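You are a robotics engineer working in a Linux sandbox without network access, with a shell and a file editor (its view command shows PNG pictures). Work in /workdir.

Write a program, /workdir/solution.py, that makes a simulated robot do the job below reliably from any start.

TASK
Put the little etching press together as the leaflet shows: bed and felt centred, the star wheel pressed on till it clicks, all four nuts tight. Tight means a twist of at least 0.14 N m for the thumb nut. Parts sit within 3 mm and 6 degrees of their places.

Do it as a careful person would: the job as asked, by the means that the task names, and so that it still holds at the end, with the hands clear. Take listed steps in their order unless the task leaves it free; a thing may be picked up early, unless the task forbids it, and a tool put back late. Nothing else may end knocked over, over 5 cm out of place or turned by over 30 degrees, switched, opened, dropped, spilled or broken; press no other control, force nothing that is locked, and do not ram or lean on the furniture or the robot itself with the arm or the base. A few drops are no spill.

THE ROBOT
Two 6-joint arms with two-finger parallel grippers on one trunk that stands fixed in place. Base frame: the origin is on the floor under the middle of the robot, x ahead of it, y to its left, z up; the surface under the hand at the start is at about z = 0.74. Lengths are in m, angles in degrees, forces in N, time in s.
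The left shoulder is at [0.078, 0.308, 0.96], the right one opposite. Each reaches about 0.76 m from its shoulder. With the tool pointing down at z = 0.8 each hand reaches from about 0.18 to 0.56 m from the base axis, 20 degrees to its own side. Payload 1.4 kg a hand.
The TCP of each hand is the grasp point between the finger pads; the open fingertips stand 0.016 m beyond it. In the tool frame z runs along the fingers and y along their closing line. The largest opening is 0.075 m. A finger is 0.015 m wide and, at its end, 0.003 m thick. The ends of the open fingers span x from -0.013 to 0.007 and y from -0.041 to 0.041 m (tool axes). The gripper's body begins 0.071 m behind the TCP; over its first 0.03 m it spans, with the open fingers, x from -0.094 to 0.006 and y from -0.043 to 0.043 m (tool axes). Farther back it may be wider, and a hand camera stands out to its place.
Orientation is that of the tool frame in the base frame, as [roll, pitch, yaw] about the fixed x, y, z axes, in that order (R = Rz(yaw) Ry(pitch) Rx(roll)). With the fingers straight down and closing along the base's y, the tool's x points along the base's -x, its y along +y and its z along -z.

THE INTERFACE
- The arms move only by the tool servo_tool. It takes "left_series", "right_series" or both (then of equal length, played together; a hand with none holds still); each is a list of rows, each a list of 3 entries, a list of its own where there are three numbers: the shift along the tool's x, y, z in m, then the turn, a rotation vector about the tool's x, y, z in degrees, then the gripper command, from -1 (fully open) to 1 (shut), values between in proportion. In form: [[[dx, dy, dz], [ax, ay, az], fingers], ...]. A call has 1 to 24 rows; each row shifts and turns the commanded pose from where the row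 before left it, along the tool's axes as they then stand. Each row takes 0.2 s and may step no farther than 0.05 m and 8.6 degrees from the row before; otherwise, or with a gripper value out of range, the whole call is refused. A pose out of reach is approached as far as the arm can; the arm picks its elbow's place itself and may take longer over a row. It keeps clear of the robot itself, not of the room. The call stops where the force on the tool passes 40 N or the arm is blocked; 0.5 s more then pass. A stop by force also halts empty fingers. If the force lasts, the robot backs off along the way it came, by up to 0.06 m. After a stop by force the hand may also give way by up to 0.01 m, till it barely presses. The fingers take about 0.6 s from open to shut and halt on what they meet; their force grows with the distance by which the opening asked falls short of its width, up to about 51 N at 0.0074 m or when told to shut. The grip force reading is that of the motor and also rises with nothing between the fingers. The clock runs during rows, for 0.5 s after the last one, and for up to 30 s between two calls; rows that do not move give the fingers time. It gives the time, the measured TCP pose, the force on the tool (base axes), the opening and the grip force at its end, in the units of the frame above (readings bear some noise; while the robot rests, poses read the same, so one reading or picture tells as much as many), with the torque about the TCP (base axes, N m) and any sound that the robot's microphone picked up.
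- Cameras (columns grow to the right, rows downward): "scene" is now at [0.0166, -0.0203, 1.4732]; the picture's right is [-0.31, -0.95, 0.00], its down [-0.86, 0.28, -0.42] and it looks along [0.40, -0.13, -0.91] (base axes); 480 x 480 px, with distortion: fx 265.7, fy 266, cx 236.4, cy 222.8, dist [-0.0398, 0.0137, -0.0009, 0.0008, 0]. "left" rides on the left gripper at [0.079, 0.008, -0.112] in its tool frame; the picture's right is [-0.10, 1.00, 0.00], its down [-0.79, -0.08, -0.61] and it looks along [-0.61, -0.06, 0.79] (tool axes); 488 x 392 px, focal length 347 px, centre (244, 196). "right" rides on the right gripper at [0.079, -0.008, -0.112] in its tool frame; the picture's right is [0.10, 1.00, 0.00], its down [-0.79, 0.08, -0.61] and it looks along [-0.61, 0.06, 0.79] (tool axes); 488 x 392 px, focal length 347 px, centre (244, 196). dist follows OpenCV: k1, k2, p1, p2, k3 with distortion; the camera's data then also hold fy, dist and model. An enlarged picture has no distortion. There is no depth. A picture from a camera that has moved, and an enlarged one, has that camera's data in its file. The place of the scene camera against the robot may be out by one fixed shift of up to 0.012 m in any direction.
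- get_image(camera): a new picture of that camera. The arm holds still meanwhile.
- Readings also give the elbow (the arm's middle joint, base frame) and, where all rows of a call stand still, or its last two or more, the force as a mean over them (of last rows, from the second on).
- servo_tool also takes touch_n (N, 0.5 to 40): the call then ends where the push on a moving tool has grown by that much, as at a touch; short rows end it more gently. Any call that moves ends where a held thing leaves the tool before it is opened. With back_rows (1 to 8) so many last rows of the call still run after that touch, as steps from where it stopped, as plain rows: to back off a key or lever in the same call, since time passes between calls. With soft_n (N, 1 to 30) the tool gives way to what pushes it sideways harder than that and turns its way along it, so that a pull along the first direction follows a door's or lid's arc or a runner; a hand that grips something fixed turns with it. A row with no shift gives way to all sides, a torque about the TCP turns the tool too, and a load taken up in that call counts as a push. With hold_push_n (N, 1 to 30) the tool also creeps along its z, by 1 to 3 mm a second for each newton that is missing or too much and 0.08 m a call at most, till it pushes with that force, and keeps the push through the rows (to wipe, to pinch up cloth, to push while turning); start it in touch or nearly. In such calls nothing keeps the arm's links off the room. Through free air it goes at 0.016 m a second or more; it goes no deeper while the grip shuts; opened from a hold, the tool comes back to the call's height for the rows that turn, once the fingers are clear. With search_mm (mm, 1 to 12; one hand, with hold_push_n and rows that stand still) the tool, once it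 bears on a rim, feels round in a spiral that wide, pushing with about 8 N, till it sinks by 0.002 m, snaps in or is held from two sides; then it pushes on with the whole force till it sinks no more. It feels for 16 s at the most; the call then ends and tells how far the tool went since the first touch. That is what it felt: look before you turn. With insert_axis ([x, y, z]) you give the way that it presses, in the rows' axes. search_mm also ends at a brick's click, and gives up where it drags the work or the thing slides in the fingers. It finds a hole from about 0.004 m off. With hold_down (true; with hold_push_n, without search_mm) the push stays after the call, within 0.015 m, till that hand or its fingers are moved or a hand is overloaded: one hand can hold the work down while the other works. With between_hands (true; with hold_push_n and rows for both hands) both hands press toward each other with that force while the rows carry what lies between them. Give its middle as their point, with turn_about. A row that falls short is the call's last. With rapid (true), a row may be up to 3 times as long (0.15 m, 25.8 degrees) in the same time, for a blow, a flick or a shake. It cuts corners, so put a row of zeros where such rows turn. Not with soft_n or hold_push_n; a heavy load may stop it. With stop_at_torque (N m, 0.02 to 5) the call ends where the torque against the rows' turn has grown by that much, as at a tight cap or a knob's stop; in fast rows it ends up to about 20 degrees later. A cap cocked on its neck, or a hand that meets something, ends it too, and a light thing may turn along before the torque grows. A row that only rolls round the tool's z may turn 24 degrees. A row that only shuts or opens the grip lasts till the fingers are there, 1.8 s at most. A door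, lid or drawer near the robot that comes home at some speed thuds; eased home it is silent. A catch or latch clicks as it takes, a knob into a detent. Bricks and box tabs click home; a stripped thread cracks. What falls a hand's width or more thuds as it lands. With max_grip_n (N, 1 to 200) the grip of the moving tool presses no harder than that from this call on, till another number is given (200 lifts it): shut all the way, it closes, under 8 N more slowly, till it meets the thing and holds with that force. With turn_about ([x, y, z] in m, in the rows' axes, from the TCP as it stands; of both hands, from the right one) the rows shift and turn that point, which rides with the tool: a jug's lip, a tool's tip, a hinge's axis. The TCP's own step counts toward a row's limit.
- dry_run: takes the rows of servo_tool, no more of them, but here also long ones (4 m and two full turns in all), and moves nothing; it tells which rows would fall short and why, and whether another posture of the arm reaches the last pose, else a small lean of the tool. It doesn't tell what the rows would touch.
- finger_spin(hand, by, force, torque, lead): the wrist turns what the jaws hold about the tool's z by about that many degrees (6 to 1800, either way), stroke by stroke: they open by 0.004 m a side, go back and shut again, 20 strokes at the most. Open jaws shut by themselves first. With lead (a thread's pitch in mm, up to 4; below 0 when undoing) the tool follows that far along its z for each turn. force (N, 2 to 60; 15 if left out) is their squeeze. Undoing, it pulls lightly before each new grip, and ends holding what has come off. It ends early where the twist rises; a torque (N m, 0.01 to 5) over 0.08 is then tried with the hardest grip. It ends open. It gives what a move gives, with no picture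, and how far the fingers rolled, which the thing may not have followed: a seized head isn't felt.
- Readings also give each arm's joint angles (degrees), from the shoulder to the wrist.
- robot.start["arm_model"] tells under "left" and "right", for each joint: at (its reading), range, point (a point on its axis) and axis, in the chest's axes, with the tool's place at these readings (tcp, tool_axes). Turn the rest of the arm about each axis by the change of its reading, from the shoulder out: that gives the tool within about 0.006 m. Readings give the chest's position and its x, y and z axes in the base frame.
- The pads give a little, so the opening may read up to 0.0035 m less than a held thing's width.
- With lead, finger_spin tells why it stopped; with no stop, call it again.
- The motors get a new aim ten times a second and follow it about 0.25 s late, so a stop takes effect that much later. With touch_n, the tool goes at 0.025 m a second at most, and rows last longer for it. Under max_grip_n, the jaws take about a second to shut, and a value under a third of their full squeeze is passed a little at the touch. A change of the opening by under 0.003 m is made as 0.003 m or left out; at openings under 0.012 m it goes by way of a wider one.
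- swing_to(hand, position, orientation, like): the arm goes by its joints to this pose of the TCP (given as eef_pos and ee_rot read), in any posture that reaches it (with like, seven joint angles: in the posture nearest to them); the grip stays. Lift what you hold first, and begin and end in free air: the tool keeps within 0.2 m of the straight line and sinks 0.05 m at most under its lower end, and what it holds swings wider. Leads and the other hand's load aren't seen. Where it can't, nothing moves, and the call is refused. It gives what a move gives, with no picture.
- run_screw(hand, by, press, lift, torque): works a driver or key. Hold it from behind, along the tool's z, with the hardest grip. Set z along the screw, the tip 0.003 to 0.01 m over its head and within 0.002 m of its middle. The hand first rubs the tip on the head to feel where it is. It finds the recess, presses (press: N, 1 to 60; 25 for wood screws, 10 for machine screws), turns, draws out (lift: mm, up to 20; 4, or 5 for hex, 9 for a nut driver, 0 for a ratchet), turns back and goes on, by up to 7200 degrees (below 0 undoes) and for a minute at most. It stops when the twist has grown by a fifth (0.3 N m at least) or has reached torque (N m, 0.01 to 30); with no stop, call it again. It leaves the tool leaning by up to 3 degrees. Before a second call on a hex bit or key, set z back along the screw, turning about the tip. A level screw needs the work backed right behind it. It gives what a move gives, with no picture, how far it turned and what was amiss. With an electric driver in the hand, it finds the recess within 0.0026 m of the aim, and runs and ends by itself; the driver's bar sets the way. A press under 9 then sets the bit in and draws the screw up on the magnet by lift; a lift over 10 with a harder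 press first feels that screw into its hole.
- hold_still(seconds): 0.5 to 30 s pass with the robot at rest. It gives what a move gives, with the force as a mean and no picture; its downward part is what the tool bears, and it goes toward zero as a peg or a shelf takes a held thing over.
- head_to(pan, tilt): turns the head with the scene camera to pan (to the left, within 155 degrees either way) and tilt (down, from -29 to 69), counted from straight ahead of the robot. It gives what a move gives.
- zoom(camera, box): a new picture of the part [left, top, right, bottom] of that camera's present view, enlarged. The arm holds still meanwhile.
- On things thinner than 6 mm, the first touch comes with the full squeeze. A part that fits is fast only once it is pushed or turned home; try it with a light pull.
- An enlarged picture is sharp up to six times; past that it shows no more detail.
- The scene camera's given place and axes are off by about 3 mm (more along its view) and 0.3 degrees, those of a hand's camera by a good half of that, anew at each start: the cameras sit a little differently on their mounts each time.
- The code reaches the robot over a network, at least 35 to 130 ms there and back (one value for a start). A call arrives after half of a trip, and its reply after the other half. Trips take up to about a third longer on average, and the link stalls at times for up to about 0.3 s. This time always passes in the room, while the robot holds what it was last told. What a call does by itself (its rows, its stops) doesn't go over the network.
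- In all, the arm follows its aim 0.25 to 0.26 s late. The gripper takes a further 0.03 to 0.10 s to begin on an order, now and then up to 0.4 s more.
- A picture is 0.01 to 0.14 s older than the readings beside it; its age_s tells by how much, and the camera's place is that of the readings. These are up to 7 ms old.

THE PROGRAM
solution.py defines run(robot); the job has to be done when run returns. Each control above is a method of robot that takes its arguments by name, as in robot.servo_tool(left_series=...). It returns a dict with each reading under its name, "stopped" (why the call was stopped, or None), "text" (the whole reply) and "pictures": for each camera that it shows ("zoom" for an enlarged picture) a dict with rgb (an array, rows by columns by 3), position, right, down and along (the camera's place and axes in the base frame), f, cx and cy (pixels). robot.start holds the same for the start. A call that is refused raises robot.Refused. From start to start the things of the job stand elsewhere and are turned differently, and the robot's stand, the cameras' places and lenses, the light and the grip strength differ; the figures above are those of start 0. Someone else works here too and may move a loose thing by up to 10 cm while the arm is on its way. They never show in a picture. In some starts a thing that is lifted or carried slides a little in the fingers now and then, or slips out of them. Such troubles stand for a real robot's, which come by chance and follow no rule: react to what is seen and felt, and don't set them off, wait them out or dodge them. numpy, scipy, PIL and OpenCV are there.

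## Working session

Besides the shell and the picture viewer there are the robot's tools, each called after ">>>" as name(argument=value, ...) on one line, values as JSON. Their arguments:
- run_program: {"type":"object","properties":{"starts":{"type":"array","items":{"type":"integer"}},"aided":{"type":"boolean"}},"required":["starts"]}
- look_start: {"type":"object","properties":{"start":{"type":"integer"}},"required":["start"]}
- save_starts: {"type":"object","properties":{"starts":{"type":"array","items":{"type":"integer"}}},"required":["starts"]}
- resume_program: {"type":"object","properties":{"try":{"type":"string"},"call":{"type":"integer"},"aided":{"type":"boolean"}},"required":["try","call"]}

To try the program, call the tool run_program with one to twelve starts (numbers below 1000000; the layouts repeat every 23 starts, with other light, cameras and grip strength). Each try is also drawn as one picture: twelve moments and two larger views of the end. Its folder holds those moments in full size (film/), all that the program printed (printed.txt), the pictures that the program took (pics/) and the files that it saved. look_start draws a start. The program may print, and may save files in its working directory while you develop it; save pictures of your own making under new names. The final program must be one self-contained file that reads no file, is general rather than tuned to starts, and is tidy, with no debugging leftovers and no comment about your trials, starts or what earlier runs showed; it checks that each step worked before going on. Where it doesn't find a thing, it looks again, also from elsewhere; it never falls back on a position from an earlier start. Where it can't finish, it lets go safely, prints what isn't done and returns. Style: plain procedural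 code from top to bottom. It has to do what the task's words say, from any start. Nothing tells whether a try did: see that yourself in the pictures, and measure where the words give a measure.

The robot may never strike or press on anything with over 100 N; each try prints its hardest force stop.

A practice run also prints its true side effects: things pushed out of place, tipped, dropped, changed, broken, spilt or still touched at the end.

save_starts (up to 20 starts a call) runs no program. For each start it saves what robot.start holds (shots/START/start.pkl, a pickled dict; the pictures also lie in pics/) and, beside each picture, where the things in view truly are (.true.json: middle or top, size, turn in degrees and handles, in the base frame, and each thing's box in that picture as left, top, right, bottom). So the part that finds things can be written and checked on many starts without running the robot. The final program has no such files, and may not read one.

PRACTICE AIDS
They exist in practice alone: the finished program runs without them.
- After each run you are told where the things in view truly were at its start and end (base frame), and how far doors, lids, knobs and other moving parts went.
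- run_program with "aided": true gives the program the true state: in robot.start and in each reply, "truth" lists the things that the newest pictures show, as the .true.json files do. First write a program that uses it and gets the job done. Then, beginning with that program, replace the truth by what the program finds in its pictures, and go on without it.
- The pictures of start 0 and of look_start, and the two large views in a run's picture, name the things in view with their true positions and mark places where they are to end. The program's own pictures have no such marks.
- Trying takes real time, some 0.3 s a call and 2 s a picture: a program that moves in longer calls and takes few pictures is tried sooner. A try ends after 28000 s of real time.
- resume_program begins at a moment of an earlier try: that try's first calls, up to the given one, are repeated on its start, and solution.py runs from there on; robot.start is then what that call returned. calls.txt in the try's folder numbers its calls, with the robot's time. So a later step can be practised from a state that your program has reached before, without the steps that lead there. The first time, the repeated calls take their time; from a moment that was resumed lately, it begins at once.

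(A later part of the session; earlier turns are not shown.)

```bash
cd /workdir && cat src/55_find.py src/60_motion.py
```

```text
# ---------------------------------------------------------------- finding things

# Colours as the logarithms of red over green and of blue over green, with the table's colour as the anchor.
TINTS = dict(green=[(-0.14, -0.14), (-0.14, -0.25)], wood=[(0.15, -0.25), (0.22, -0.33)],
             blue=[(-0.25, 0.3), (-0.15, 0.2)], red=[(1.1, -0.15), (0.85, -0.1)], brown=[(0.47, -0.22)],
             brass=[(0.26, -0.62), (0.4, -0.9), (0.05, -0.55)], grey=[(0, 0.03), (0.03, -0.04)])
TINT_NAMES = list(TINTS) + ['white', 'black']
LOOKS = dict(base='blue', cheek='blue brass', bed='brown', bridge='red', felt='white', guide='white grey',
             drive='grey white', top='black grey', wheel='black grey white red', block='brass', nut='brass')

# The ways that a part may lie: a turn about x, then about y.
RESTS = dict(base=[(0, 0)], cheek=[(0, 0), (90, 0), (0, 90), (180, 0)], bed=[(0, 0), (90, 0)], felt=[(0, 0)],
             wheel=[(0, 0)], drive=[(0, 0)], top=[(0, 0), (90, 0)], guide=[(0, 0)], bridge=[(0, 0), (90, 0)],
             block=[(0, 0), (180, 0), (90, 0), (0, 90)], nut=[(0, 0), (90, 15)])


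def rests(kind):
    return [turn(X, a) @ turn(Y, b) for a, b in RESTS[kind]]


def tints(view):
    """The name (as an index) of each pixel's colour."""
    light = np.log(view.smooth + 4)
    colour = np.stack([light[..., 0] - light[..., 1], light[..., 2] - light[..., 1], light.mean(2)], -1)
    greenish = (colour[..., 0] < -0.07) & (colour[..., 1] < -0.04)
    if greenish.mean() > 0.03:
        colour -= np.median(colour[greenish], axis=0) - [-0.14, -0.14, 0]
    else:
        colour[..., 2] -= np.median(colour[..., 2])
    index = np.argmin([np.min([(colour[..., 0] - a) ** 2 + (colour[..., 1] - b) ** 2 for a, b in samples], axis=0)
                       for samples in TINTS.values()], axis=0)
    name = TINT_NAMES.index
    index[(index == name('grey')) & (colour[..., 2] > 0.2)] = name('white')
    index[(index == name('grey')) & (colour[..., 2] < -0.5)] = name('black')
    index[(index == name('wood')) & (view.smooth[..., 1] > 228)] = name('brass')
    return index


def tinted(view, names):
    if not hasattr(view, 'tints'):
        view.tints = tints(view)
    return np.isin(view.tints, [TINT_NAMES.index(name) for name in names.split()]).astype(np.uint8)


def on_plane(view, uv, height):
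    """The points at a height that pixels show."""
    C = where(view.camera)
    rays = np.c_[(np.atleast_2d(uv) - view.centre) / view.f, np.ones(len(np.atleast_2d(uv)))] @ C[:3, :3].T
    return spot(C) + rays * (height - C[2, 3]) / np.minimum(rays[:, 2:], -0.05)


def ground(points):
    """The height of the table or board under each point."""
    height = np.full(points.shape[:-1], TABLE)
    for board in world.boards:
        local = apply(inverse(where(board)), points)
        height[(np.abs(local[..., :2]) < board.shape.high[:2]).all(-1)] = TABLE + BOARD
    return height


def inside_table(points):
    """How far points are inside the table's rim."""
    return -(points[..., :2] @ world.table[:, :2].T + world.table[:, 2]).max(-1)


def grounded(shape, T):
    """The pose T let down (or lifted) until the shape touches the table or a board."""
    points = apply(T, shape.probes)
    return shift(-(points[..., 2] - ground(points)).min(-1)[..., None] * Z) @ T


def silhouette(solids, T, view, low=(0, 0), size=None, scale=1.0):
    """The mask of convex solids at T in a view, or in a scaled cut of it."""
    mask = np.zeros((view.size if size is None else size)[::-1], np.uint8)
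    M = inverse(where(view.camera)) @ T
    for corners in solids:
        uv = ((pixels(view, apply(M, corners)) - low) * scale - 0.5).clip(-4000, 8000)
        cv2.fillConvexPoly(mask, cv2.convexHull((uv * 8).astype(np.int32)), 1, shift=3)
    return mask


def blobs(mask, least):
    """The boxes (corner, size) and areas of the mask's patches of at least so many pixels."""
    count, labels, stats, _ = cv2.connectedComponentsWithStats(mask)
    return [(stats[i, :2], stats[i, 2:4], labels == i) for i in range(1, count) if stats[i, 4] >= least]


def guesses(kind, view, mask, corner, size):
    """Ratings and poses in which a part's outline matches the mask within a box: a few for each way to lie."""
    shape = SHAPES[kind]
    middle = (shape.low + shape.high) / 2
    ways = rests(kind) + [turn(X, a) for a in (25, 50) if kind == 'nut']
    yaws = turn(Z, np.arange(0, 360, 10))
    poses = np.concatenate([yaws @ way for way in ways]) @ shift(-middle)
    for _ in range(2):
        centres = spot(poses, middle)
        places = on_plane(view, np.tile(corner + size / 2, (len(poses), 1)), np.maximum(centres[:, 2:], TABLE))
        poses = grounded(shape, shift(places - centres) @ poses)
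    uv = pixels(view, apply(inverse(where(view.camera)) @ poses, shape.corners))
    half = np.abs(uv - corner - size / 2).max() + 6
    scale = min(1.0, 36 / half)
    low, span = corner + size / 2 - half, np.full(2, int(2 * half * scale))
    pad = np.ceil(np.maximum(size - 0.7 * np.ptp(uv, axis=1).min(0), 12) * scale / 2).astype(int)
    cut = cv2.warpAffine(cv2.blur(mask.astype(np.float32), (int(1 / scale) | 1,) * 2),
                         np.c_[np.eye(2) * scale, pad - (low - 0.5) * scale - 0.5], tuple((span + 2 * pad).tolist()))
    chosen = []
    for group in poses.reshape(len(ways), -1, 4, 4):
        rated = []
        for T in group:
            inside = silhouette(shape.solids, T, view, low, span, scale).astype(np.float32)
            band = cv2.dilate(inside, np.ones((5, 5))) - inside
            match = cv2.matchTemplate(cut, inside / (inside.sum() + 1) - 0.8 * band / (band.sum() + 1), cv2.TM_CCORR)
            _, rating, _, at = cv2.minMaxLoc(match)
            there = on_plane(view, corner + size / 2 + (at - pad) / scale, spot(T, middle)[2])[0]
            rated.append((rating, shift(there - spot(T, middle)) @ T))
        kept = []
        for rating, T in sorted(rated, key=lambda pair: -pair[0])[:16]:
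            if len(kept) < 3 and not any(alike(kind, T, B, 6, 14) for _, B in kept):
                kept.append((rating, grounded(shape, T)))
        chosen += kept
    chosen.sort(key=lambda pair: -pair[0])
    return [pair for pair in chosen if pair[0] > max(0.3, chosen[0][0] - 0.2)]


def twins(kind, A, B):
    """The poses that look the same as A; round parts are spun to come as near as they can to B."""
    if kind in ('guide', 'top', 'drive', 'nut'):
        axis, flip = (Z, X) if kind == 'nut' else (Y, Z)
        flips = np.array([A] if kind == 'drive' else [A, A @ turn(flip, 180)])
        spins = flips[:, None] @ turn(axis, np.arange(0, 360, 30 if kind == 'nut' else 2))
        fits = (spins[..., :3, :3] * B[:3, :3]).sum((-1, -2))
        return spins[np.arange(len(flips)), fits.argmax(1)]
    turns = turn(Z, [0, 90, 180, 270] if kind == 'wheel' else [0, 180])
    if kind in ('bed', 'felt', 'bridge'):
        turns = np.concatenate([turns, turns @ turn(X, 180)])
    return A @ turns


def nearest_twin(kind, A, B):
    options = twins(kind, A, B)
    return options[(options[:, :3, :3] * B[:3, :3]).sum((1, 2)).argmax()]


def alike(kind, A, B, mm, degrees):
    miss = between(nearest_twin(kind, A, B), B)
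    return norm(miss[:3]) < mm and norm(miss[3:]) < degrees


def colour_share(part, T, view):
    """How much of the visible outline of a part at T has the part's colours."""
    uv = pixels(view, apply(inverse(where(view.camera)) @ T, part.shape.corners))
    low, high = uv.min(0).clip(0, view.size - 1).astype(int), uv.max(0).clip(1, view.size).astype(int)
    size = np.maximum(high - low, 1)
    inside = silhouette(part.shape.solids, T, view, low, size)
    for shape, B, _ in screens(part, view)[len(world.boards):]:
        if not in_sight(apply(T, part.shape.probes), spot(where(view.camera)), [(shape, B, 1.0)]).all():
            inside &= 1 - silhouette(shape.solids, B, view, low, size)
    mask = tinted(view, LOOKS[part.kind])[low[1]:low[1] + size[1], low[0]:low[0] + size[0]]
    return (mask & inside).sum() / (inside.sum() + 1)


def lying(kind, T):
    """The nearest pose in which a part lies flat, and how many degrees that is away."""
    if kind in ('guide', 'top', 'drive') and abs(T[2, 1]) < 0.7:
        ups = [T[:3, :3].T @ unit(Z - T[:3, 1] * T[2, 1])]
    else:
        ups = [A[:3, :3].T @ Z for rest in rests(kind) for A in twins(kind, rest, T)]
    tilt = min((swing(T[:3, :3] @ up, Z) for up in ups), key=norm)
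    return grounded(SHAPES[kind], nudge(T, np.r_[0, 0, 0, tilt])), norm(tilt)


def identify(part, view, poses):
    """The best fit of a part from these poses; it lies flat unless a tilt fits clearly better."""
    best = Record(quality=0.0)
    things = screens(part, view)
    raised_by = SLEEPER / 2 * (part.kind in ('bed', 'felt', 'bridge'))
    for flat in (True, False):
        for T in [T for T in poses if not flat or lying(part.kind, T)[1] < 1][:8 if part.shape.radius < 45 else 3]:
            depth = np.r_[unit(spot(T) - spot(where(view.camera))), 0, 0, 0]
            H = depth @ sway(view.camera, spot(T))
            sigmas = six((2, 1 + raised_by), (0.5, 5)) if flat else six((2, 3), (12, 6))
            cov = np.outer(depth, depth) * (H @ world.cov @ H) + np.diag(sigmas ** 2)
            found = fit(part.shape, shift(raised_by * Z) @ T, cov, view, things, 2)
            if found.score and found.score > best.quality:
                share = min(1, colour_share(part, found.T, view) / 0.8)
                found.quality, found.flat = (found.score - 0.04 * (not flat)) * np.sqrt(share), flat
                best = max(best, found, key=lambda f: f.quality)
        if best.quality > 0.76:
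            break
    return best


def register(part, view, found):
    """Take a part to lie where it was found."""
    eye, T = spot(where(view.camera)), found.T
    raised_by = SLEEPER / 2 * (part.kind in ('bed', 'felt', 'bridge'))
    for _ in range(2):
        resting = lying(part.kind, T)[0] if found.flat else grounded(part.shape, T)
        way = spot(T) - eye
        T = shift(way * (resting[2, 3] + raised_by - T[2, 3]) / way[2]) @ T
    restart(part, T, six(2, 1.5))
    part.found = True
    again = try_fit(part, view)
    restart(part, T, six((30, 0.3 + raised_by if found.flat else 3), 10))
    if again.score:
        learn(part, view, again)
    if found.flat:
        assume(part, lying(part.kind, part.T)[0], six(1e3, (0.3, 1e3)))


def unexplained(view, names):
    """The pixels of these colours that no known thing accounts for."""
    mask = tinted(view, names)
    known = [(part.shape.solids, where(part)) for part in world.parts if part.found]
    for solids, T in known + [([thing.footprint], np.eye(4)) for thing in world.fixtures]:
        if (apply(inverse(where(view.camera)) @ T, np.concatenate(solids))[:, 2] > 10).all():
            mask &= 1 - cv2.dilate(silhouette(solids, T, view), np.ones((3, 3), np.uint8))
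    return mask


def leads(view, kinds):
    """For each patch of the colours of these kinds and each kind, the guesses; the most promising come first."""
    mask = unexplained(view, LOOKS[kinds[0]])
    result = []
    for corner, size, patch in blobs(opened(cv2.morphologyEx(mask, cv2.MORPH_CLOSE, np.ones((3, 3))), 3), 60):
        place = on_plane(view, corner + size / 2, TABLE + 10)[0]
        per_mm = view.f / norm(place - spot(where(view.camera)))
        for kind in kinds:
            extent = np.sort(SHAPES[kind].high - SHAPES[kind].low) * per_mm
            big_enough = patch.sum() > (0.08 if kind == 'wheel' else 0.2) * extent[1:].prod()
            if big_enough and size.max() < extent[2] * 3 + 60 * per_mm and inside_table(place) > -12:
                result.append((kind, guesses(kind, view, mask, corner, size)))
    return sorted((lead for lead in result if lead[1]), key=lambda lead: -lead[1][0][0])


def search(view, parts, least=0.58):
    """Find as many as possible of these parts in a view."""
    for colours in dict.fromkeys(LOOKS.values()):
        wanted = [part for part in parts if not part.found and LOOKS[part.kind] == colours]
        while wanted:
            examples, finds = {part.kind: part for part in wanted}, []
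            for kind, rated in leads(view, list(examples)):
                if len(examples) > 1 or sum(found.quality > 0.7 for _, found in finds) < len(wanted):
                    finds.append((kind, identify(examples[kind], view, [T for _, T in rated])))
            for kind, found in sorted(finds, key=lambda pair: -pair[1].quality):
                free = [part for part in wanted if part.kind == kind and not part.found]
                if free and found.quality > least and not any(
                        part.found and norm(spot(where(part)) - spot(found.T)) < 14 for part in wanted):
                    register(free[0], view, found)
                    free[0].quality = found.quality
            wanted = [part for part in wanted if not part.found] if any(part.found for part in wanted) else []


def mosaic(tiles, f=1200):
    """One view made of enlarged views from the same place, matched in brightness."""
    spans = np.array([[-tile.centre * f / tile.f, (tile.size - tile.centre) * f / tile.f] for tile in tiles])
    low = np.floor(spans[:, 0].min(0))
    rgb = np.zeros((*np.ceil(spans[:, 1].max(0) - low).astype(int)[::-1], 3), np.uint8)
    for tile, (a, b) in zip(tiles, spans - low):
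        i, j = np.ceil(a + 2).astype(int), np.floor(b - 2).astype(int)
        M = np.c_[np.eye(2) * f / tile.f, a - i + 0.5 * f / tile.f - 0.5]
        new = cv2.warpAffine(tile.rgb, M, tuple((j - i).tolist()), flags=cv2.INTER_CUBIC).astype(np.float32)
        old = rgb[i[1]:j[1], i[0]:j[0]]
        shared = (old.min(2) > 20) & (old.max(2) < 240) & (new.max(2) < 240)
        gain = np.median(old[shared] / np.maximum(new[shared], 1)) if shared.sum() > 200 else 1
        old[:] = (new * gain).clip(0, 255)
    return make_view(tiles[0].camera, rgb, f, -low)


def panorama(points):
    """A sharp view from the head of all the area that the points span."""
    camera = world.scene
    uv = plain_pixels(camera, points).clip(0, camera.size - 1)
    cells = np.unique(((uv - uv.min(0)) // 88).astype(int), axis=0) * 88 + uv.min(0)
    cells = cells[np.argsort(norm(cells + 44 - uv.mean(0)))]
    return mosaic([zoom(camera, corner - 4, corner + 92) for corner in cells])


def hull_on_plane(view, patch, height):
    contours = cv2.findContours(patch.astype(np.uint8), cv2.RETR_EXTERNAL, cv2.CHAIN_APPROX_SIMPLE)[0]
    corners = cv2.approxPolyDP(cv2.convexHull(np.concatenate(contours)), 1.5, True)[:, 0] + 0.5
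    return on_plane(view, corners, height)


def opened(mask, size):
    return cv2.morphologyEx(mask, cv2.MORPH_OPEN, np.ones((size, size), np.uint8))


def map_table(view):
    """Find the table's rim and the boards on it."""
    top = sum(patch for _, _, patch in blobs(opened(tinted(view, 'green'), 7), 30000))
    world.rim = hull_on_plane(view, top, TABLE)
    world.table = ConvexHull(world.rim[:, :2]).equations
    for _, _, patch in blobs(opened(tinted(view, 'wood'), 7), 20000):
        centre, sides, yaw = cv2.minAreaRect(hull_on_plane(view, patch, TABLE + BOARD)[:, :2].astype(np.float32))
        if inside_table(np.array(centre)) > min(sides) / 2 > 40:
            a, b = np.round(np.array(sides) / 20) * 10
            board = add_body(shift([*centre, TABLE]) @ turn(Z, yaw), six((15, 0.2), (0.05, 1.5)), kind='board',
                             shape=make_shape([box(-a, a, -b, b, 0, BOARD)], 4))
            world.boards.append(board)
            sight(board, view, 0.35)


def map_clutter(view, names, least):
    """Take all large things of these colours that stand on the table, and are no parts, as obstacles."""
    mask = unexplained(view, names) & cv2.erode(silhouette([world.rim], np.eye(4), view), np.ones((21, 21)))
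    for shape, T, _ in screens(None, view)[-8:]:
        mask &= 1 - cv2.dilate(silhouette(shape.solids, T, view), np.ones((41, 41)))
    for board in world.boards:
        mask &= 1 - silhouette(board.shape.solids, where(board), view)
    for _, _, patch in blobs(opened(cv2.morphologyEx(mask, cv2.MORPH_CLOSE, np.ones((5, 5))), 11), 4000):
        rim = hull_on_plane(view, patch, TABLE)
        area = cv2.contourArea(rim[:, :2].astype(np.float32))
        if area > least and inside_table(rim).max() > 80:
            shape = make_shape([prism(rim[:, :2], TABLE, TABLE + min(0.004 * area, 280))], 50)
            world.fixtures.append(Record(shape=shape, T=np.eye(4), on=None, footprint=rim))


# ---------------------------------------------------------------- room to move

TRUNK = make_shape([box(-80, 70, -420, 420, 700, 900), rod([0, 0, 900], [0, 0, 1500], 55)]
                   + [rod([60, 300 * s, 860], [60, 300 * s, 1010], 72) for s in SIGNS], 50)


def other(arm):
    return world.arms[arm is world.arms[0]]


def obstacles(arm, without=()):
    """The shapes and poses of all that an arm has to keep clear of, but for the table."""
    bodies = [part for part in world.parts if part.found and part.on is not arm] + world.boards + world.fixtures
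    things = [(body.shape, where(body)) for body in bodies if body not in without]
    second = other(arm)
    things += [(gripper_shape(round(second.opening)), second.tool)] + limbs(second, true_joints(second))
    return things + [(TRUNK, np.eye(4))]


def apart(shape, poses, second, T, most):
    """How far a shape at each of the poses is from a second shape at T, up to most."""
    result = np.full(len(poses), float(most))
    M = inverse(T) @ poses
    centres = spot(M, (shape.low + shape.high) / 2)
    outside = np.maximum(second.low - centres, centres - second.high).clip(0)
    near = np.flatnonzero(norm(outside) < norm(shape.high - shape.low) / 2 + most)
    for batch in np.array_split(near, len(near) // 200 + 1) if len(near) else ():
        result[batch] = np.minimum(gap(second, apply(M[batch], shape.corners), most).min(1),
                                   gap(shape, apply(inverse(M[batch]), second.probes), most).min(1))
    return result


def clearance(shape, poses, things, most=15):
    """How far a shape at each of the poses is from the table and from the things, up to most."""
    result = np.minimum(apply(poses, shape.corners)[..., 2].min(1) - TABLE, most)
    for second, T in things:
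        alive = np.flatnonzero(result > -3)
        result[alive] = np.minimum(result[alive], apart(shape, poses[alive], second, T, most))
    return result


def leeway(arm, tools):
    """How many degrees the joints keep from their ends at these poses of the tool."""
    u = solve(arm, tools)
    read = u - arm.error[0]
    bend = np.minimum(u, read)[..., 2] - STRAIGHT
    return np.minimum(np.minimum(read - LOWEST, HIGHEST - read).min(-1), (bend - 10) / 2)


def room_along(arm, joints, most=25):
    """The clearance of the gripper, of what it holds and of the wrist at each of the joint angles."""
    tools, things = forward(arm, joints), obstacles(arm)
    room = clearance(gripper_shape(round(max(arm.opening, opening_of(arm.fingers)))), tools, things, most)
    if arm.load:
        room = np.minimum(room, clearance(arm.load.shape, tools @ arm.load.T, things, most))
    for shape, poses in limbs(arm, joints)[1:]:
        room = np.minimum(room, clearance(shape, poses, things[-5:-1], most))
    return room


def joint_line(arm, a, b):
    """Joint angles from a to b in steps that each fit a row."""
    travel = norm(np.diff(spot(forward(arm, np.linspace(a, b, 7))), axis=0)).max() * 6
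    count = int(max(travel / 22, np.abs(b - a)[[0, 4, 5]].sum() / 7.5, np.abs(b - a).max() / 7.5)) + 1
    return np.linspace(a, b, count + 1)[1:]


def raised(arm, tool, height):
    """Joint angles for about this pose but higher up, leaning outward and drawn in as far as that needs."""
    out = unit((spot(tool) - SHOULDER * [1, arm.side, 1]) * [1, 1, 0])
    options = np.array([nudge(tool, np.r_[height * Z - back * out, np.cross(out, Z) * lean])
                        for back, lean in sorted(itertools.product((0, 15, 30, 60, 90), (0, 6, 12, 20, 30)), key=sum)])
    good = np.flatnonzero(leeway(arm, options) > 3)
    return solve(arm, options[good[0]]) if len(good) else None


def route(arm, goal):
    """Joint angles along a free way from where the arm is to a pose of the tool."""
    start, end = true_joints(arm), solve(arm, goal)
    wanted = min(22.0, max(6.0, 0.4 * norm(spot(goal) - spot(arm.tool))))
    at_ends = room_along(arm, np.array([start, end])) - 0.5

    def shortfall(vias):
        stops = [start] + [via for via in vias if via is not None] + [end]
        joints = np.concatenate([joint_line(arm, a, b) for a, b in zip(stops, stops[1:])])
        tips = spot(forward(arm, joints))
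        needed = np.minimum(wanted, np.minimum(at_ends[0] + 0.3 * norm(tips - spot(arm.tool)),
                                               at_ends[1] + 0.3 * norm(tips - spot(goal))))
        room = room_along(arm, joints)
        return (needed - room).max() + 100 * (room.min() < min(1, at_ends.min())), joints

    top = max(spot(arm.tool)[2], spot(goal)[2])
    plans = [[]] + [[raised(arm, T, up + level * (top - spot(T)[2])) for T in (arm.tool, goal)]
                    for up, level in ((30, 0), (30, 1), (70, 1), (120, 1), (170, 1))]
    dice = np.random.default_rng(0)
    for _ in range(30):
        ups = [raised(arm, T, dice.uniform(20, 170)) for T in (arm.tool, goal)]
        middle = (start + end) / 2 + dice.normal(size=6) * [12, 12, 12, 12, 12, 20] - [0, 20, 0, 0, 0, 0]
        plans.append([ups[0], middle.clip(LOWEST + 8, HIGHEST - 8), ups[1]])
    best = (np.inf, None)
    for vias in plans:
        best = min(best, shortfall(vias), key=lambda tried: tried[0])
        if best[0] <= 0:
            break
    if best[0] > 10:
        raise Trouble(f'no free way for the {arm.name} arm')
    return best[1]


# ---------------------------------------------------------------- moving

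def opening_of(fingers):
    return (1 - fingers) / 2 * WIDEST


def note_reply(reply):
    for arm in world.arms:
        note_joints(arm, solve(arm, tool_reading(reply, arm)))
        arm.opening = reply[arm.name + '_opening'] * 1000
        arm.force = np.array(reply.get(arm.name + '_mean force', reply[arm.name + '_force']))
    return reply


def row_between(A, B, fingers):
    step = between(np.eye(4), inverse(A) @ B)
    return [(step[:3] / 1000).tolist(), step[3:].tolist(), float(fingers)]


def servo(aims, **options):
    """Send arms (aims holds pairs of an arm and poses, as the robot reads them) on; say if they were stopped."""
    for first in range(0, len(aims[0][1]), 24):
        paths = [(arm, [arm.aim] + list(poses[first:first + 24])) for arm, poses in aims]
        series = {arm.name + '_series': [row_between(A, B, arm.fingers) for A, B in zip(path, path[1:])]
                  for arm, path in paths}
        reply = world.robot.servo_tool(**series, **options)
        stopped = reply['stopped'] or ('fell short' if 'short' in reply['text'] else None)
        for arm, path in paths:
            if not stopped and len(path) > 5:
                for u in solve(arm, np.array(path[1:-3])) + arm.read - solve(arm, arm.aim):
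                    note_joints(arm, u)
            arm.aim = tool_reading(reply, arm) if stopped or 'hold_push_n' in options else path[-1]
        world.reply = note_reply(reply)
        if stopped:
            return stopped
    return None


def aims_for(arm, joints):
    """The poses to send so that the joints truly come to these angles."""
    play = np.clip(arm.play + (joints[-1] - joints[max(0, len(joints) - 4)]) / PLAY, -1, 1) if len(joints) > 1 else \
        np.clip(arm.play + (joints[-1] - true_joints(arm)) / PLAY, -1, 1)
    return forward(arm, joints - joint_error(arm, joints, play))


def in_rows(arm, poses):
    """The poses with as many in between as the size of a row calls for."""
    result = [arm.aim]
    for T in poses:
        A, step = result[-1], between(result[-1], T)
        count = int(max(norm(step[:3]) / 45, norm(step[3:]) / 8.4)) + 1
        result += list(nudge(A, step * np.arange(1, count + 1)[:, None] / count))
    return result[1:]


def travel(arm, goal):
    """Bring the tool to a pose by a free way."""
    for _ in range(3):
        poses = in_rows(arm, aims_for(arm, route(arm, goal)))
        stopped = servo([(arm, poses + poses[-1:])])
        if not stopped:
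            arm.aim = nudge(arm.aim, 0.3 * between(arm.aim, forward(arm, arm.read)))
            return
    raise Trouble(f'the {arm.name} arm was held up: {stopped}')


def line_of(arm, goal, step):
    """The poses to send for a straight move to goal; they keep the present lead of the aim over the arm."""
    way = between(arm.tool, goal)
    count = int(max(norm(way[:3]) / step, norm(way[3:]) / min(step, 6))) + 1
    joints = solve(arm, nudge(arm.tool, way * np.arange(1, count + 1)[:, None] / count))
    return in_rows(arm, nudge(aims_for(arm, joints), between(forward(arm, arm.read), arm.aim)))


def slide(arm, goal, step=10.0, **options):
    """Move the tool straight to a pose, by so many mm a row; say if it was stopped."""
    poses = line_of(arm, goal, step)
    return servo([(arm, poses + poses[-1:])], **options)


def steer(arm, goal, within=0.6, tries=4):
    """Make small moves until the tool is at a pose, as far as the joint readings can tell."""
    for _ in range(tries):
        miss = between(arm.tool, goal)
        if norm(miss[:3]) < within and norm(miss[3:]) < 2 * within:
            break
        slide(arm, goal)


def set_fingers(arm, opening, **options):
    arm.fingers = float(np.clip(1 - 2 * opening / WIDEST, -1, 1))
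    return servo([(arm, [arm.aim])], **options)


def pointing(heading, pitch=0.0):
    """The tool pointing down with its camera behind it, then leaning ahead by pitch and turned to a heading."""
    return turn(Z, heading) @ turn(Y, 180 - pitch)


def park(arm):
    """Take an arm out of the way, to its own side."""
    goal = shift([200, 500 * arm.side, 1010]) @ pointing(40 * arm.side, 10)
    if norm(spot(arm.tool) - spot(goal)) > 30:
        travel(arm, goal)
```

```bash
cd /workdir && cat src/65_survey.py src/70_grasp.py src/75_skills.py
```

```text
# ---------------------------------------------------------------- getting to know the place

def parts_of(kind):
    return [part for part in world.parts if part.kind == kind]


def overview():
    """A sharp view from the head of all that the arms can reach."""
    return panorama(np.array(list(itertools.product(range(230, 811, 29), range(-640, 621, 30), (740, 860))), float))


def survey():
    """Find the table, the parts and whatever else stands about."""
    for kind in LOOKS:
        for _ in SEATS.get(kind, [None]):
            world.parts.append(add_body(np.eye(4), six(1, 1), kind=kind, shape=SHAPES[kind], found=False))
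    world.base, world.red = world.parts[0], np.zeros((2, 2))
    for arm in world.arms:
        park(arm)
    view = overview()
    map_table(view)
    search(view, world.parts[:3])
    map_clutter(view, 'white grey black', 25000)
    search(view, world.parts)
    map_clutter(view, 'blue red brown brass grey white black', 5000)
    note_red_mark(view)


def note_red_mark(view):
    """Count the red and all visible pixels at the two places where the base's mark may be."""
    T, C = where(world.base), where(view.camera)
    for count, side in zip(world.red, (-1, 1)):
        points = apply(T, np.array([[x, side * 51, z] for x in range(-24, 25, 3) for z in (5, 6.5, 8)]))
        facing = side * T[:3, 1] @ unit(spot(C) - points[0])
        uv = pixels(view, apply(inverse(C), points)).astype(int)
        seen = in_sight(points, spot(C), screens(world.base, view)) & ((uv >= 0) & (uv < view.size)).all(1)
        count += max(facing - 0.1, 0) * np.array([tinted(view, 'red brown')[uv[seen, 1], uv[seen, 0]].sum(), seen.sum()])


def settle_red_side():
    """Turn the base's frame so that its red mark is on the side of -y; say whether that is certain."""
    votes = 3 * world.red[:, 0] - world.red[:, 1]
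    if votes[1] > votes[0]:
        world.base.T, world.red = world.base.T @ turn(Z, 180), world.red[::-1].copy()
    return abs(votes[0] - votes[1]) > 8


def heading_to(arm, point):
    way = point - SHOULDER * [1, arm.side, 1]
    return np.arctan2(way[..., 1], way[..., 0]) / RAD


def vantage(arm, point, distance, aside=0.0, pitch=0.0, room=25):
    """A free pose of the tool whose camera looks at a point, as near as can be to the distance and turn asked."""
    changes = np.array(list(itertools.product((0, 30, 60, 100, 150), range(-60, 61, 15), range(-50, 51, 10))), float)
    changes = changes[np.argsort(norm(changes * [0.4, 0.6, 1]))]
    tools = pointing(heading_to(arm, point) + aside + changes[:, 1], pitch + changes[:, 2])
    cameras = tools @ arm.camera.T
    tools = shift(point - (distance + changes[:, :1]) * cameras[:, :3, 2] - spot(cameras)) @ tools
    tools = tools[leeway(arm, tools) > 6][:150]
    free = np.flatnonzero(room_along(arm, solve(arm, tools), room + 1) > room) if len(tools) else []
    if not len(free):
        raise Trouble(f'no place for the {arm.name} hand to look from')
    return tools[free[0]]


def calibrate(arm):
    """Learn an arm's errors by looking at the base and at the parts around it from several sides."""
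    good = 0
    for distance, aside, pitch in ((330, 0, 0), (260, 45, 15), (260, -45, -10), (300, 20, 25), (300, -20, 10)):
        travel(arm, vantage(arm, spot(where(world.base), 60 * Z), distance, aside, pitch, 30 if good else 60))
        view = world.view = zoom(arm.camera, np.zeros(2), arm.camera.size)
        if sight(world.base, view):
            good += 1
            note_red_mark(view)
            for part in world.parts[1:]:
                if part.found and try_fit(part, view).amount > 60:
                    sight(part, view, 0.62)
        if good == 3:
            return
    raise Trouble(f'the {arm.name} hand does not see the base')


def missing():
    return [part for part in world.parts if not part.found]


def review(view):
    """Check that the loose parts in a view are where they are thought to be, and search it for the lost ones."""
    for part in world.parts:
        if part.found and part.on is None:
            whole = edge_samples(part.shape, where(part), view, where(view.camera), []).weights.sum()
            if whole > 30 and not sight(part, view) and part.last.amount > 0.6 * whole and in_view(part, view):
                part.found = False
    search(view, world.parts)


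def in_view(part, view):
    uv = pixels(view, apply(inverse(where(view.camera)) @ where(part), part.shape.corners))
    return ((uv > 0) & (uv < view.size)).all() and view.rgb[uv[:, 1].astype(int), uv[:, 0].astype(int)].max(1).all()


def find_missing():
    """Look for lost parts: from the head where they last were, then everywhere, then with the hands."""
    if not missing():
        return
    for arm in world.arms:
        park(arm)
    places = [spot(where(part)) for part in missing() if where(part)[2, 3] > 0]
    if places:
        around = np.array(list(itertools.product(range(-130, 131, 26), range(-130, 131, 26), [TABLE])), float)
        review(panorama(np.concatenate([around + place * [1, 1, 0] for place in places])))
    if missing():
        review(overview())
    places += [spot(where(thing)) for thing in [world.base] + world.boards]
    for place, aside in itertools.product(places, (30, -30)):
        for arm in sorted(world.arms, key=lambda arm: -arm.side * place[1]):
            if missing() and not arm.load:
                try:
                    travel(arm, vantage(arm, np.r_[place[:2], TABLE], 300, aside, -10, 40))
                except Trouble:
                    continue
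                review(zoom(arm.camera, np.zeros(2), arm.camera.size))
                park(arm)


# ---------------------------------------------------------------- choosing grasps

# How far above its place a part is free of the press, and from what heights it may be let go.
ENTRY = dict(cheek=143, guide=10, drive=86, bed=56, felt=46, top=41, block=20, bridge=23, nut=0, wheel=12)
DROPS = dict(drive=(0, 14, 18, 22, 26, 32), top=(0, 3, 6), felt=(0, 2, 4), bed=(0, 2), block=(0, 3, 6))


def level_axes(axis, step):
    a = across(axis)[0]
    return turn(axis, np.arange(0, 180, step))[:, :3, :3] @ a


def sites(kind):
    """Where a part may be pinched: the middle, the closing line, the width and how much that is to be avoided."""
    if kind == 'base':
        return [([0, 38 * s, z], X, 61.2, z / 30) for s in SIGNS for z in (60, 80, 100, 125)]
    if kind == 'cheek':
        return ([([22.75 * s, 0, z], X, 32.5, 0) for s in SIGNS for z in (104, 98)]
                + [([18 * s, 0, z], Y, 16, 1) for s in SIGNS for z in (100, 60)] + [([0, 0, 22], Y, 16, 2)])
    if kind in ('guide', 'top', 'drive'):
        return [([0, y, 0], axis, 14 if kind == 'guide' else 30, abs(y) / 10)
                for y in (0, 8, -8) for axis in level_axes(Y, 10)]
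    if kind == 'wheel':
        return [([0, 0, z], axis, 22, abs(z - 26) / 3) for z in (28, 26, 23, 6) for axis in level_axes(Z, 45)]
    if kind in ('bed', 'felt'):
        half = SHAPES[kind].high[1]
        return [([x, 0, 0], turn(Z, yaw)[:3, 1], 2 * half / np.cos(yaw * RAD) + 14 * abs(np.tan(yaw * RAD)),
                 abs(x) / 30 + abs(yaw) / 2) for x in (0, 50, -50, 56, -56) for yaw in (0, 10, -10, 20, -20)]
    if kind == 'bridge':
        return ([([x, 0, z], Y, 16, abs(x) / 8 + abs(z) / 2) for x in (0, 12, -12) for z in (0, 2, -2)]
                + [([0, 0, 0], turn(X, a)[:3, 1], 18.5, abs(a) / 2) for a in (12, -12, 22, -22)]
                + [([0, y, 0], Z, 10, 1) for y in (0, 4, -4)])
    if kind == 'block':
        return [([x, 0, z], Y, 23, abs(x) / 4 + abs(z - 6) / 6) for x in (0, 4, -4) for z in (9, 5, 0)] + \
               [([0, y, z], X, 20, 2) for y in (0, 9, -9) for z in (10, 5, 0)] + [([0, 0, 0], Z, 28, 1)]
    return [([0, 0, z], axis, 23.2, abs(z) / 3) for z in (0, 3, -3)
            for axis in turn(Z, np.arange(15, 180, 30))[:, :3, 0]] + [([0, 0, 0], Z, 14, 1)]


@functools.cache
def grasps(kind):
    """The poses of the tool in a part's frame with which it can be held, their widths and their costs."""
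    poses, widths, costs = [], [], []
    for centre, axis, width, cost in sites(kind):
        a = across(axis)[0]
        around = frame(np.array(centre, float), a, axis, np.cross(a, axis)) @ turn(Y, np.arange(0, 360, 10))
        around = np.concatenate([around, around @ turn(Z, 180)])
        for depth, shallowness in ((14, 4), (12, 1.2), (8, 0), (2, 0.2)):
            tools = around @ shift([0.4 * (16 - depth) - 1, 0, -depth])
            free = apart(gripper_shape(round(width + 6)), tools, SHAPES[kind], np.eye(4), 3) > 1.8
            poses.append(tools[free])
            widths += [width] * free.sum()
            costs += [cost + shallowness] * free.sum()
    return Record(poses=np.concatenate(poses), widths=np.array(widths), costs=np.array(costs))


def symmetries(kind):
    """All turns of a part after which it sits in its place just as well."""
    if kind in ('guide', 'top', 'drive'):
        spins = turn(Y, np.arange(0, 360, 10))
        return spins if kind == 'drive' else np.concatenate([spins, turn(Z, 180) @ spins])
    if kind in ('nut', 'wheel'):
        spins = turn(Z, np.arange(0, 360, 15))
        return spins if kind == 'wheel' else np.concatenate([spins, turn(X, 180) @ spins])
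    return twins(kind, np.eye(4), None)


def way_out(kind):
    """The direction in which a part comes off the press, in the base's frame."""
    return -Y if kind == 'wheel' else Z


def reach_cost(arm, tools, moves):
    """A cost for tool poses (infinite if they are out of reach) that also have to be reached after the moves."""
    margin = leeway(arm, tools)
    near = margin > 2
    for move in moves:
        margin[near] = np.minimum(margin[near], leeway(arm, shift(move) @ tools[near]))
    lean = angle_between(tools[..., :3, 2], -Z)
    return np.where((margin > 2) & (lean < 85), 0.03 * (16 - margin).clip(0) ** 2 + (lean / 35) ** 2, np.inf)


def room_cost(tools, widths, things, moves):
    """A cost for how near the open gripper comes to things at these poses and after the moves."""
    cost = np.zeros(len(tools))
    for width in np.unique(widths.round()):
        some = np.flatnonzero(widths.round() == width)
        shape = gripper_shape(int(min(width + 7, WIDEST)))
        room = clearance(shape, tools[some], things, 7)
        for move in moves:
            free = room > 1
            room[free] = np.minimum(room[free], clearance(shape, shift(move) @ tools[some[free]], things, 7))
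        cost[some] = np.where(room > 1, 0.25 * (7 - room) ** 2, np.inf)
    return cost


def cheapest(costs, count):
    """The indices of so many of the least finite costs."""
    order = np.argsort(costs, kind='stable')[:count]
    return order[np.isfinite(costs[order])]


def pick_costs(arm, part, T, costs, count=250):
    """These costs of the grasps with that of taking a part from the pose T added; few are looked at closely."""
    options = grasps(part.kind)
    tools = T @ options.poses
    costs = costs + reach_cost(arm, tools, [35 * Z])
    result = np.full(len(costs), np.inf)
    things, above = obstacles(arm, [part]), clearance_above_ground(tools, options.widths)
    for batch in np.array_split(cheapest(np.where(above > 1, costs + 0.25 * (7 - above).clip(0) ** 2, np.inf), 4 * count), 4):
        result[batch] = costs[batch] + room_cost(tools[batch], options.widths[batch], things, [15 * Z, 35 * Z])
        if np.isfinite(result).sum() > count / 5:
            break
    return result


def clearance_above_ground(tools, widths):
    """How high the fingertips are above the table or a board."""
    tips = np.array([[[x, s * (width / 2 + 5), 16] for x in (-5, 7) for s in SIGNS] for width in widths])
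    tips = tips @ np.swapaxes(tools[:, :3, :3], 1, 2) + tools[:, None, :3, 3]
    return (tips[..., 2] - ground(tips)).min(1)


def seat_options(arm, part, seat, holds, widths, costs, count=300):
    """The best ways to bring a part, held in one of these ways, to its seat: costs, holds, poses and drops."""
    B = where(world.base)
    out, things = B[:3, :3] @ way_out(part.kind), obstacles(arm, [part])
    seats = seat @ symmetries(part.kind)
    tools = (B @ seats)[:, None] @ holds
    tools, (which, hold) = tools.reshape(-1, 4, 4), np.indices(tools.shape[:2]).reshape(2, -1)
    rough = np.full(len(tools), np.inf)
    downward = tools[:, 2, 2] < -0.08
    entry = ENTRY[part.kind] + 15
    rough[downward] = costs[hold[downward]] + reach_cost(arm, tools[downward], [entry * out])
    options = []
    for batch in np.array_split(cheapest(rough, 8 * count), 8):
        for drop in DROPS.get(part.kind, [0]):
            room = room_cost(shift(drop * out) @ tools[batch], widths[hold[batch]], things,
                             [(entry - drop) * share * out for share in (0.3, 0.65, 1)])
            options += [Record(cost=rough[i] + extra + drop / 2, arm=arm, hold=hold[i], seat=seats[which[i]], drop=drop)
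                        for i, extra in zip(batch, room) if extra < np.inf]
            batch = batch[room > 1]
        if len(options) > count / 10:
            break
    return sorted(options, key=lambda option: option.cost)


def direct_plan(part, seat, T, shunned=0):
    """The best arm and grasp to take a part from the pose T straight to its seat, or None."""
    options, found = grasps(part.kind), []
    B = where(world.base)
    for arm in world.arms:
        costs = options.costs + shunned + reach_cost(arm, T @ options.poses, [])
        near = np.flatnonzero(np.isfinite(costs))
        tools = (B @ seat @ symmetries(part.kind))[:, None] @ options.poses[near]
        far_end = np.full(len(costs), np.inf)
        far_end[near] = reach_cost(arm, tools, []).min(0) if len(near) else 0
        costs = pick_costs(arm, part, T, options.costs + shunned + far_end)
        good = np.flatnonzero(np.isfinite(costs))
        if len(good):
            for option in seat_options(arm, part, seat, options.poses[good], options.widths[good],
                                       costs[good] - far_end[good])[:1]:
                option.hold = good[option.hold]
                found.append(option)
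    return min(found, key=lambda option: option.cost, default=None)


# ---------------------------------------------------------------- taking and placing

SQUEEZE = dict(felt=6, nut=25)


def lifted(T, height):
    return shift(height * Z) @ T


def use(arm):
    """Get the other arm out of the way."""
    if not other(arm).load:
        park(other(arm))


def hover_above(arm, tool, opening):
    """The lowest pose over a pose of the tool that keeps well clear of everything."""
    poses = shift(np.arange(20, 96, 5)[:, None] * Z) @ tool
    room = np.where(leeway(arm, poses) > 1, clearance(gripper_shape(round(opening)), poses, obstacles(arm), 12), -9)
    return poses[room.argmax()]


def opening_for(arm, part, tool, width):
    """How wide to open for a grasp, so as to be about as far from the part as from what is next to it."""
    openings = np.minimum(width + np.array([6, 8, 11, 14, 18]), WIDEST).round().astype(int)
    things = obstacles(arm)
    rooms = [min(apart(gripper_shape(w), tool[None], shape, T, 9)[0] for shape, T in things) for w in openings]
    return openings[np.argmax(rooms)]


def grip(arm, part, hold, width):
    """Take hold of a part, with the tool at the pose hold in its frame; False if the part is not as expected."""
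    use(arm)
    planned = where(part)
    opening = opening_for(arm, part, planned @ hold, width)
    arm.fingers = 1 - 2 * opening / WIDEST
    travel(arm, hover_above(arm, planned @ hold, opening))
    loosen(part, six((2, 1), (1, 2)))
    if not look(arm.camera, [part]):
        part.found = False
        return False
    if not alike(part.kind, where(part), planned, 8, 7):
        return False
    hold = inverse(where(part)) @ nearest_twin(part.kind, where(part), planned) @ hold if part is not world.base else hold
    if leeway(arm, where(part) @ hold) < 0:
        return False
    over = max(10.0, apply(where(part), part.shape.corners)[:, 2].max() - spot(where(part) @ hold, 16 * Z)[2] + 5)
    over = min(over, spot(arm.tool)[2] - spot(where(part) @ hold)[2])
    slide(arm, lifted(where(part) @ hold, over))
    look(arm.camera, [part])
    steer(arm, lifted(where(part) @ hold, over - 1), 1.2)
    blocked = slide(arm, where(part) @ hold, 4, touch_n=4)
    if blocked and spot(arm.tool)[2] - spot(where(part) @ hold)[2] > 3:
        slide(arm, lifted(arm.tool, over))
        return False
    if not blocked:
        steer(arm, where(part) @ hold, 1.2, 2)
    set_fingers(arm, 0, max_grip_n=SQUEEZE.get(part.kind, 200))
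    if not -7 < arm.opening - width < 3:
        set_fingers(arm, opening)
        slide(arm, lifted(arm.tool, over))
        loosen(part, six((5, 1), (3, 10)))
        return False
    attach(part, arm)
    arm.load, arm.width = part, width
    loosen(part, np.array([0.6, 2, 0.6, 3, 1, 3]))
    assume(part, nudge(part.T, np.r_[0, -(part.T @ hold @ np.r_[PINCH, 1])[1], 0, 0, 0, 0]), np.array([99, 0.8, 99, 99, 99, 99]))
    return True


def let_go(arm, onto, spare=8):
    """Open the fingers a little; the part stays on the base or (None) in the room."""
    part, arm.load = arm.load, None
    attach(part, onto)
    loosen(part, six(1.5, 2))
    set_fingers(arm, min(arm.width + spare, WIDEST))


def seat_miss(part, seat):
    """The step from where a part is to its seat, in the base's axes."""
    return between(nearest_twin(part.kind, inverse(where(world.base)) @ where(part), seat), seat)


def over_seat(arm, seat, height):
    """The pose of the tool that holds its load so far out from a seat."""
    return where(world.base) @ shift(height * way_out(arm.load.kind)) @ seat @ inverse(arm.load.T)


def measure(arm, cameras):
    """Look at the load and the press; say whether the load was seen."""
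    part, seen = arm.load, False
    points = np.r_[apply(where(part), part.shape.corners), apply(where(world.base), world.base.shape.corners)]
    for camera in cameras:
        seen |= part in look(camera, [world.base, part], points)
    return seen


def line_up(arm, seat, height, within=0.8):
    """Bring the load to a height over its seat, by sight."""
    for _ in range(3):
        steer(arm, over_seat(arm, seat, height), within)
        measure(arm, [arm.camera, world.scene])
        if norm(between(arm.tool, over_seat(arm, seat, height))[:2]) < within:
            return
    steer(arm, over_seat(arm, seat, height), within)
```

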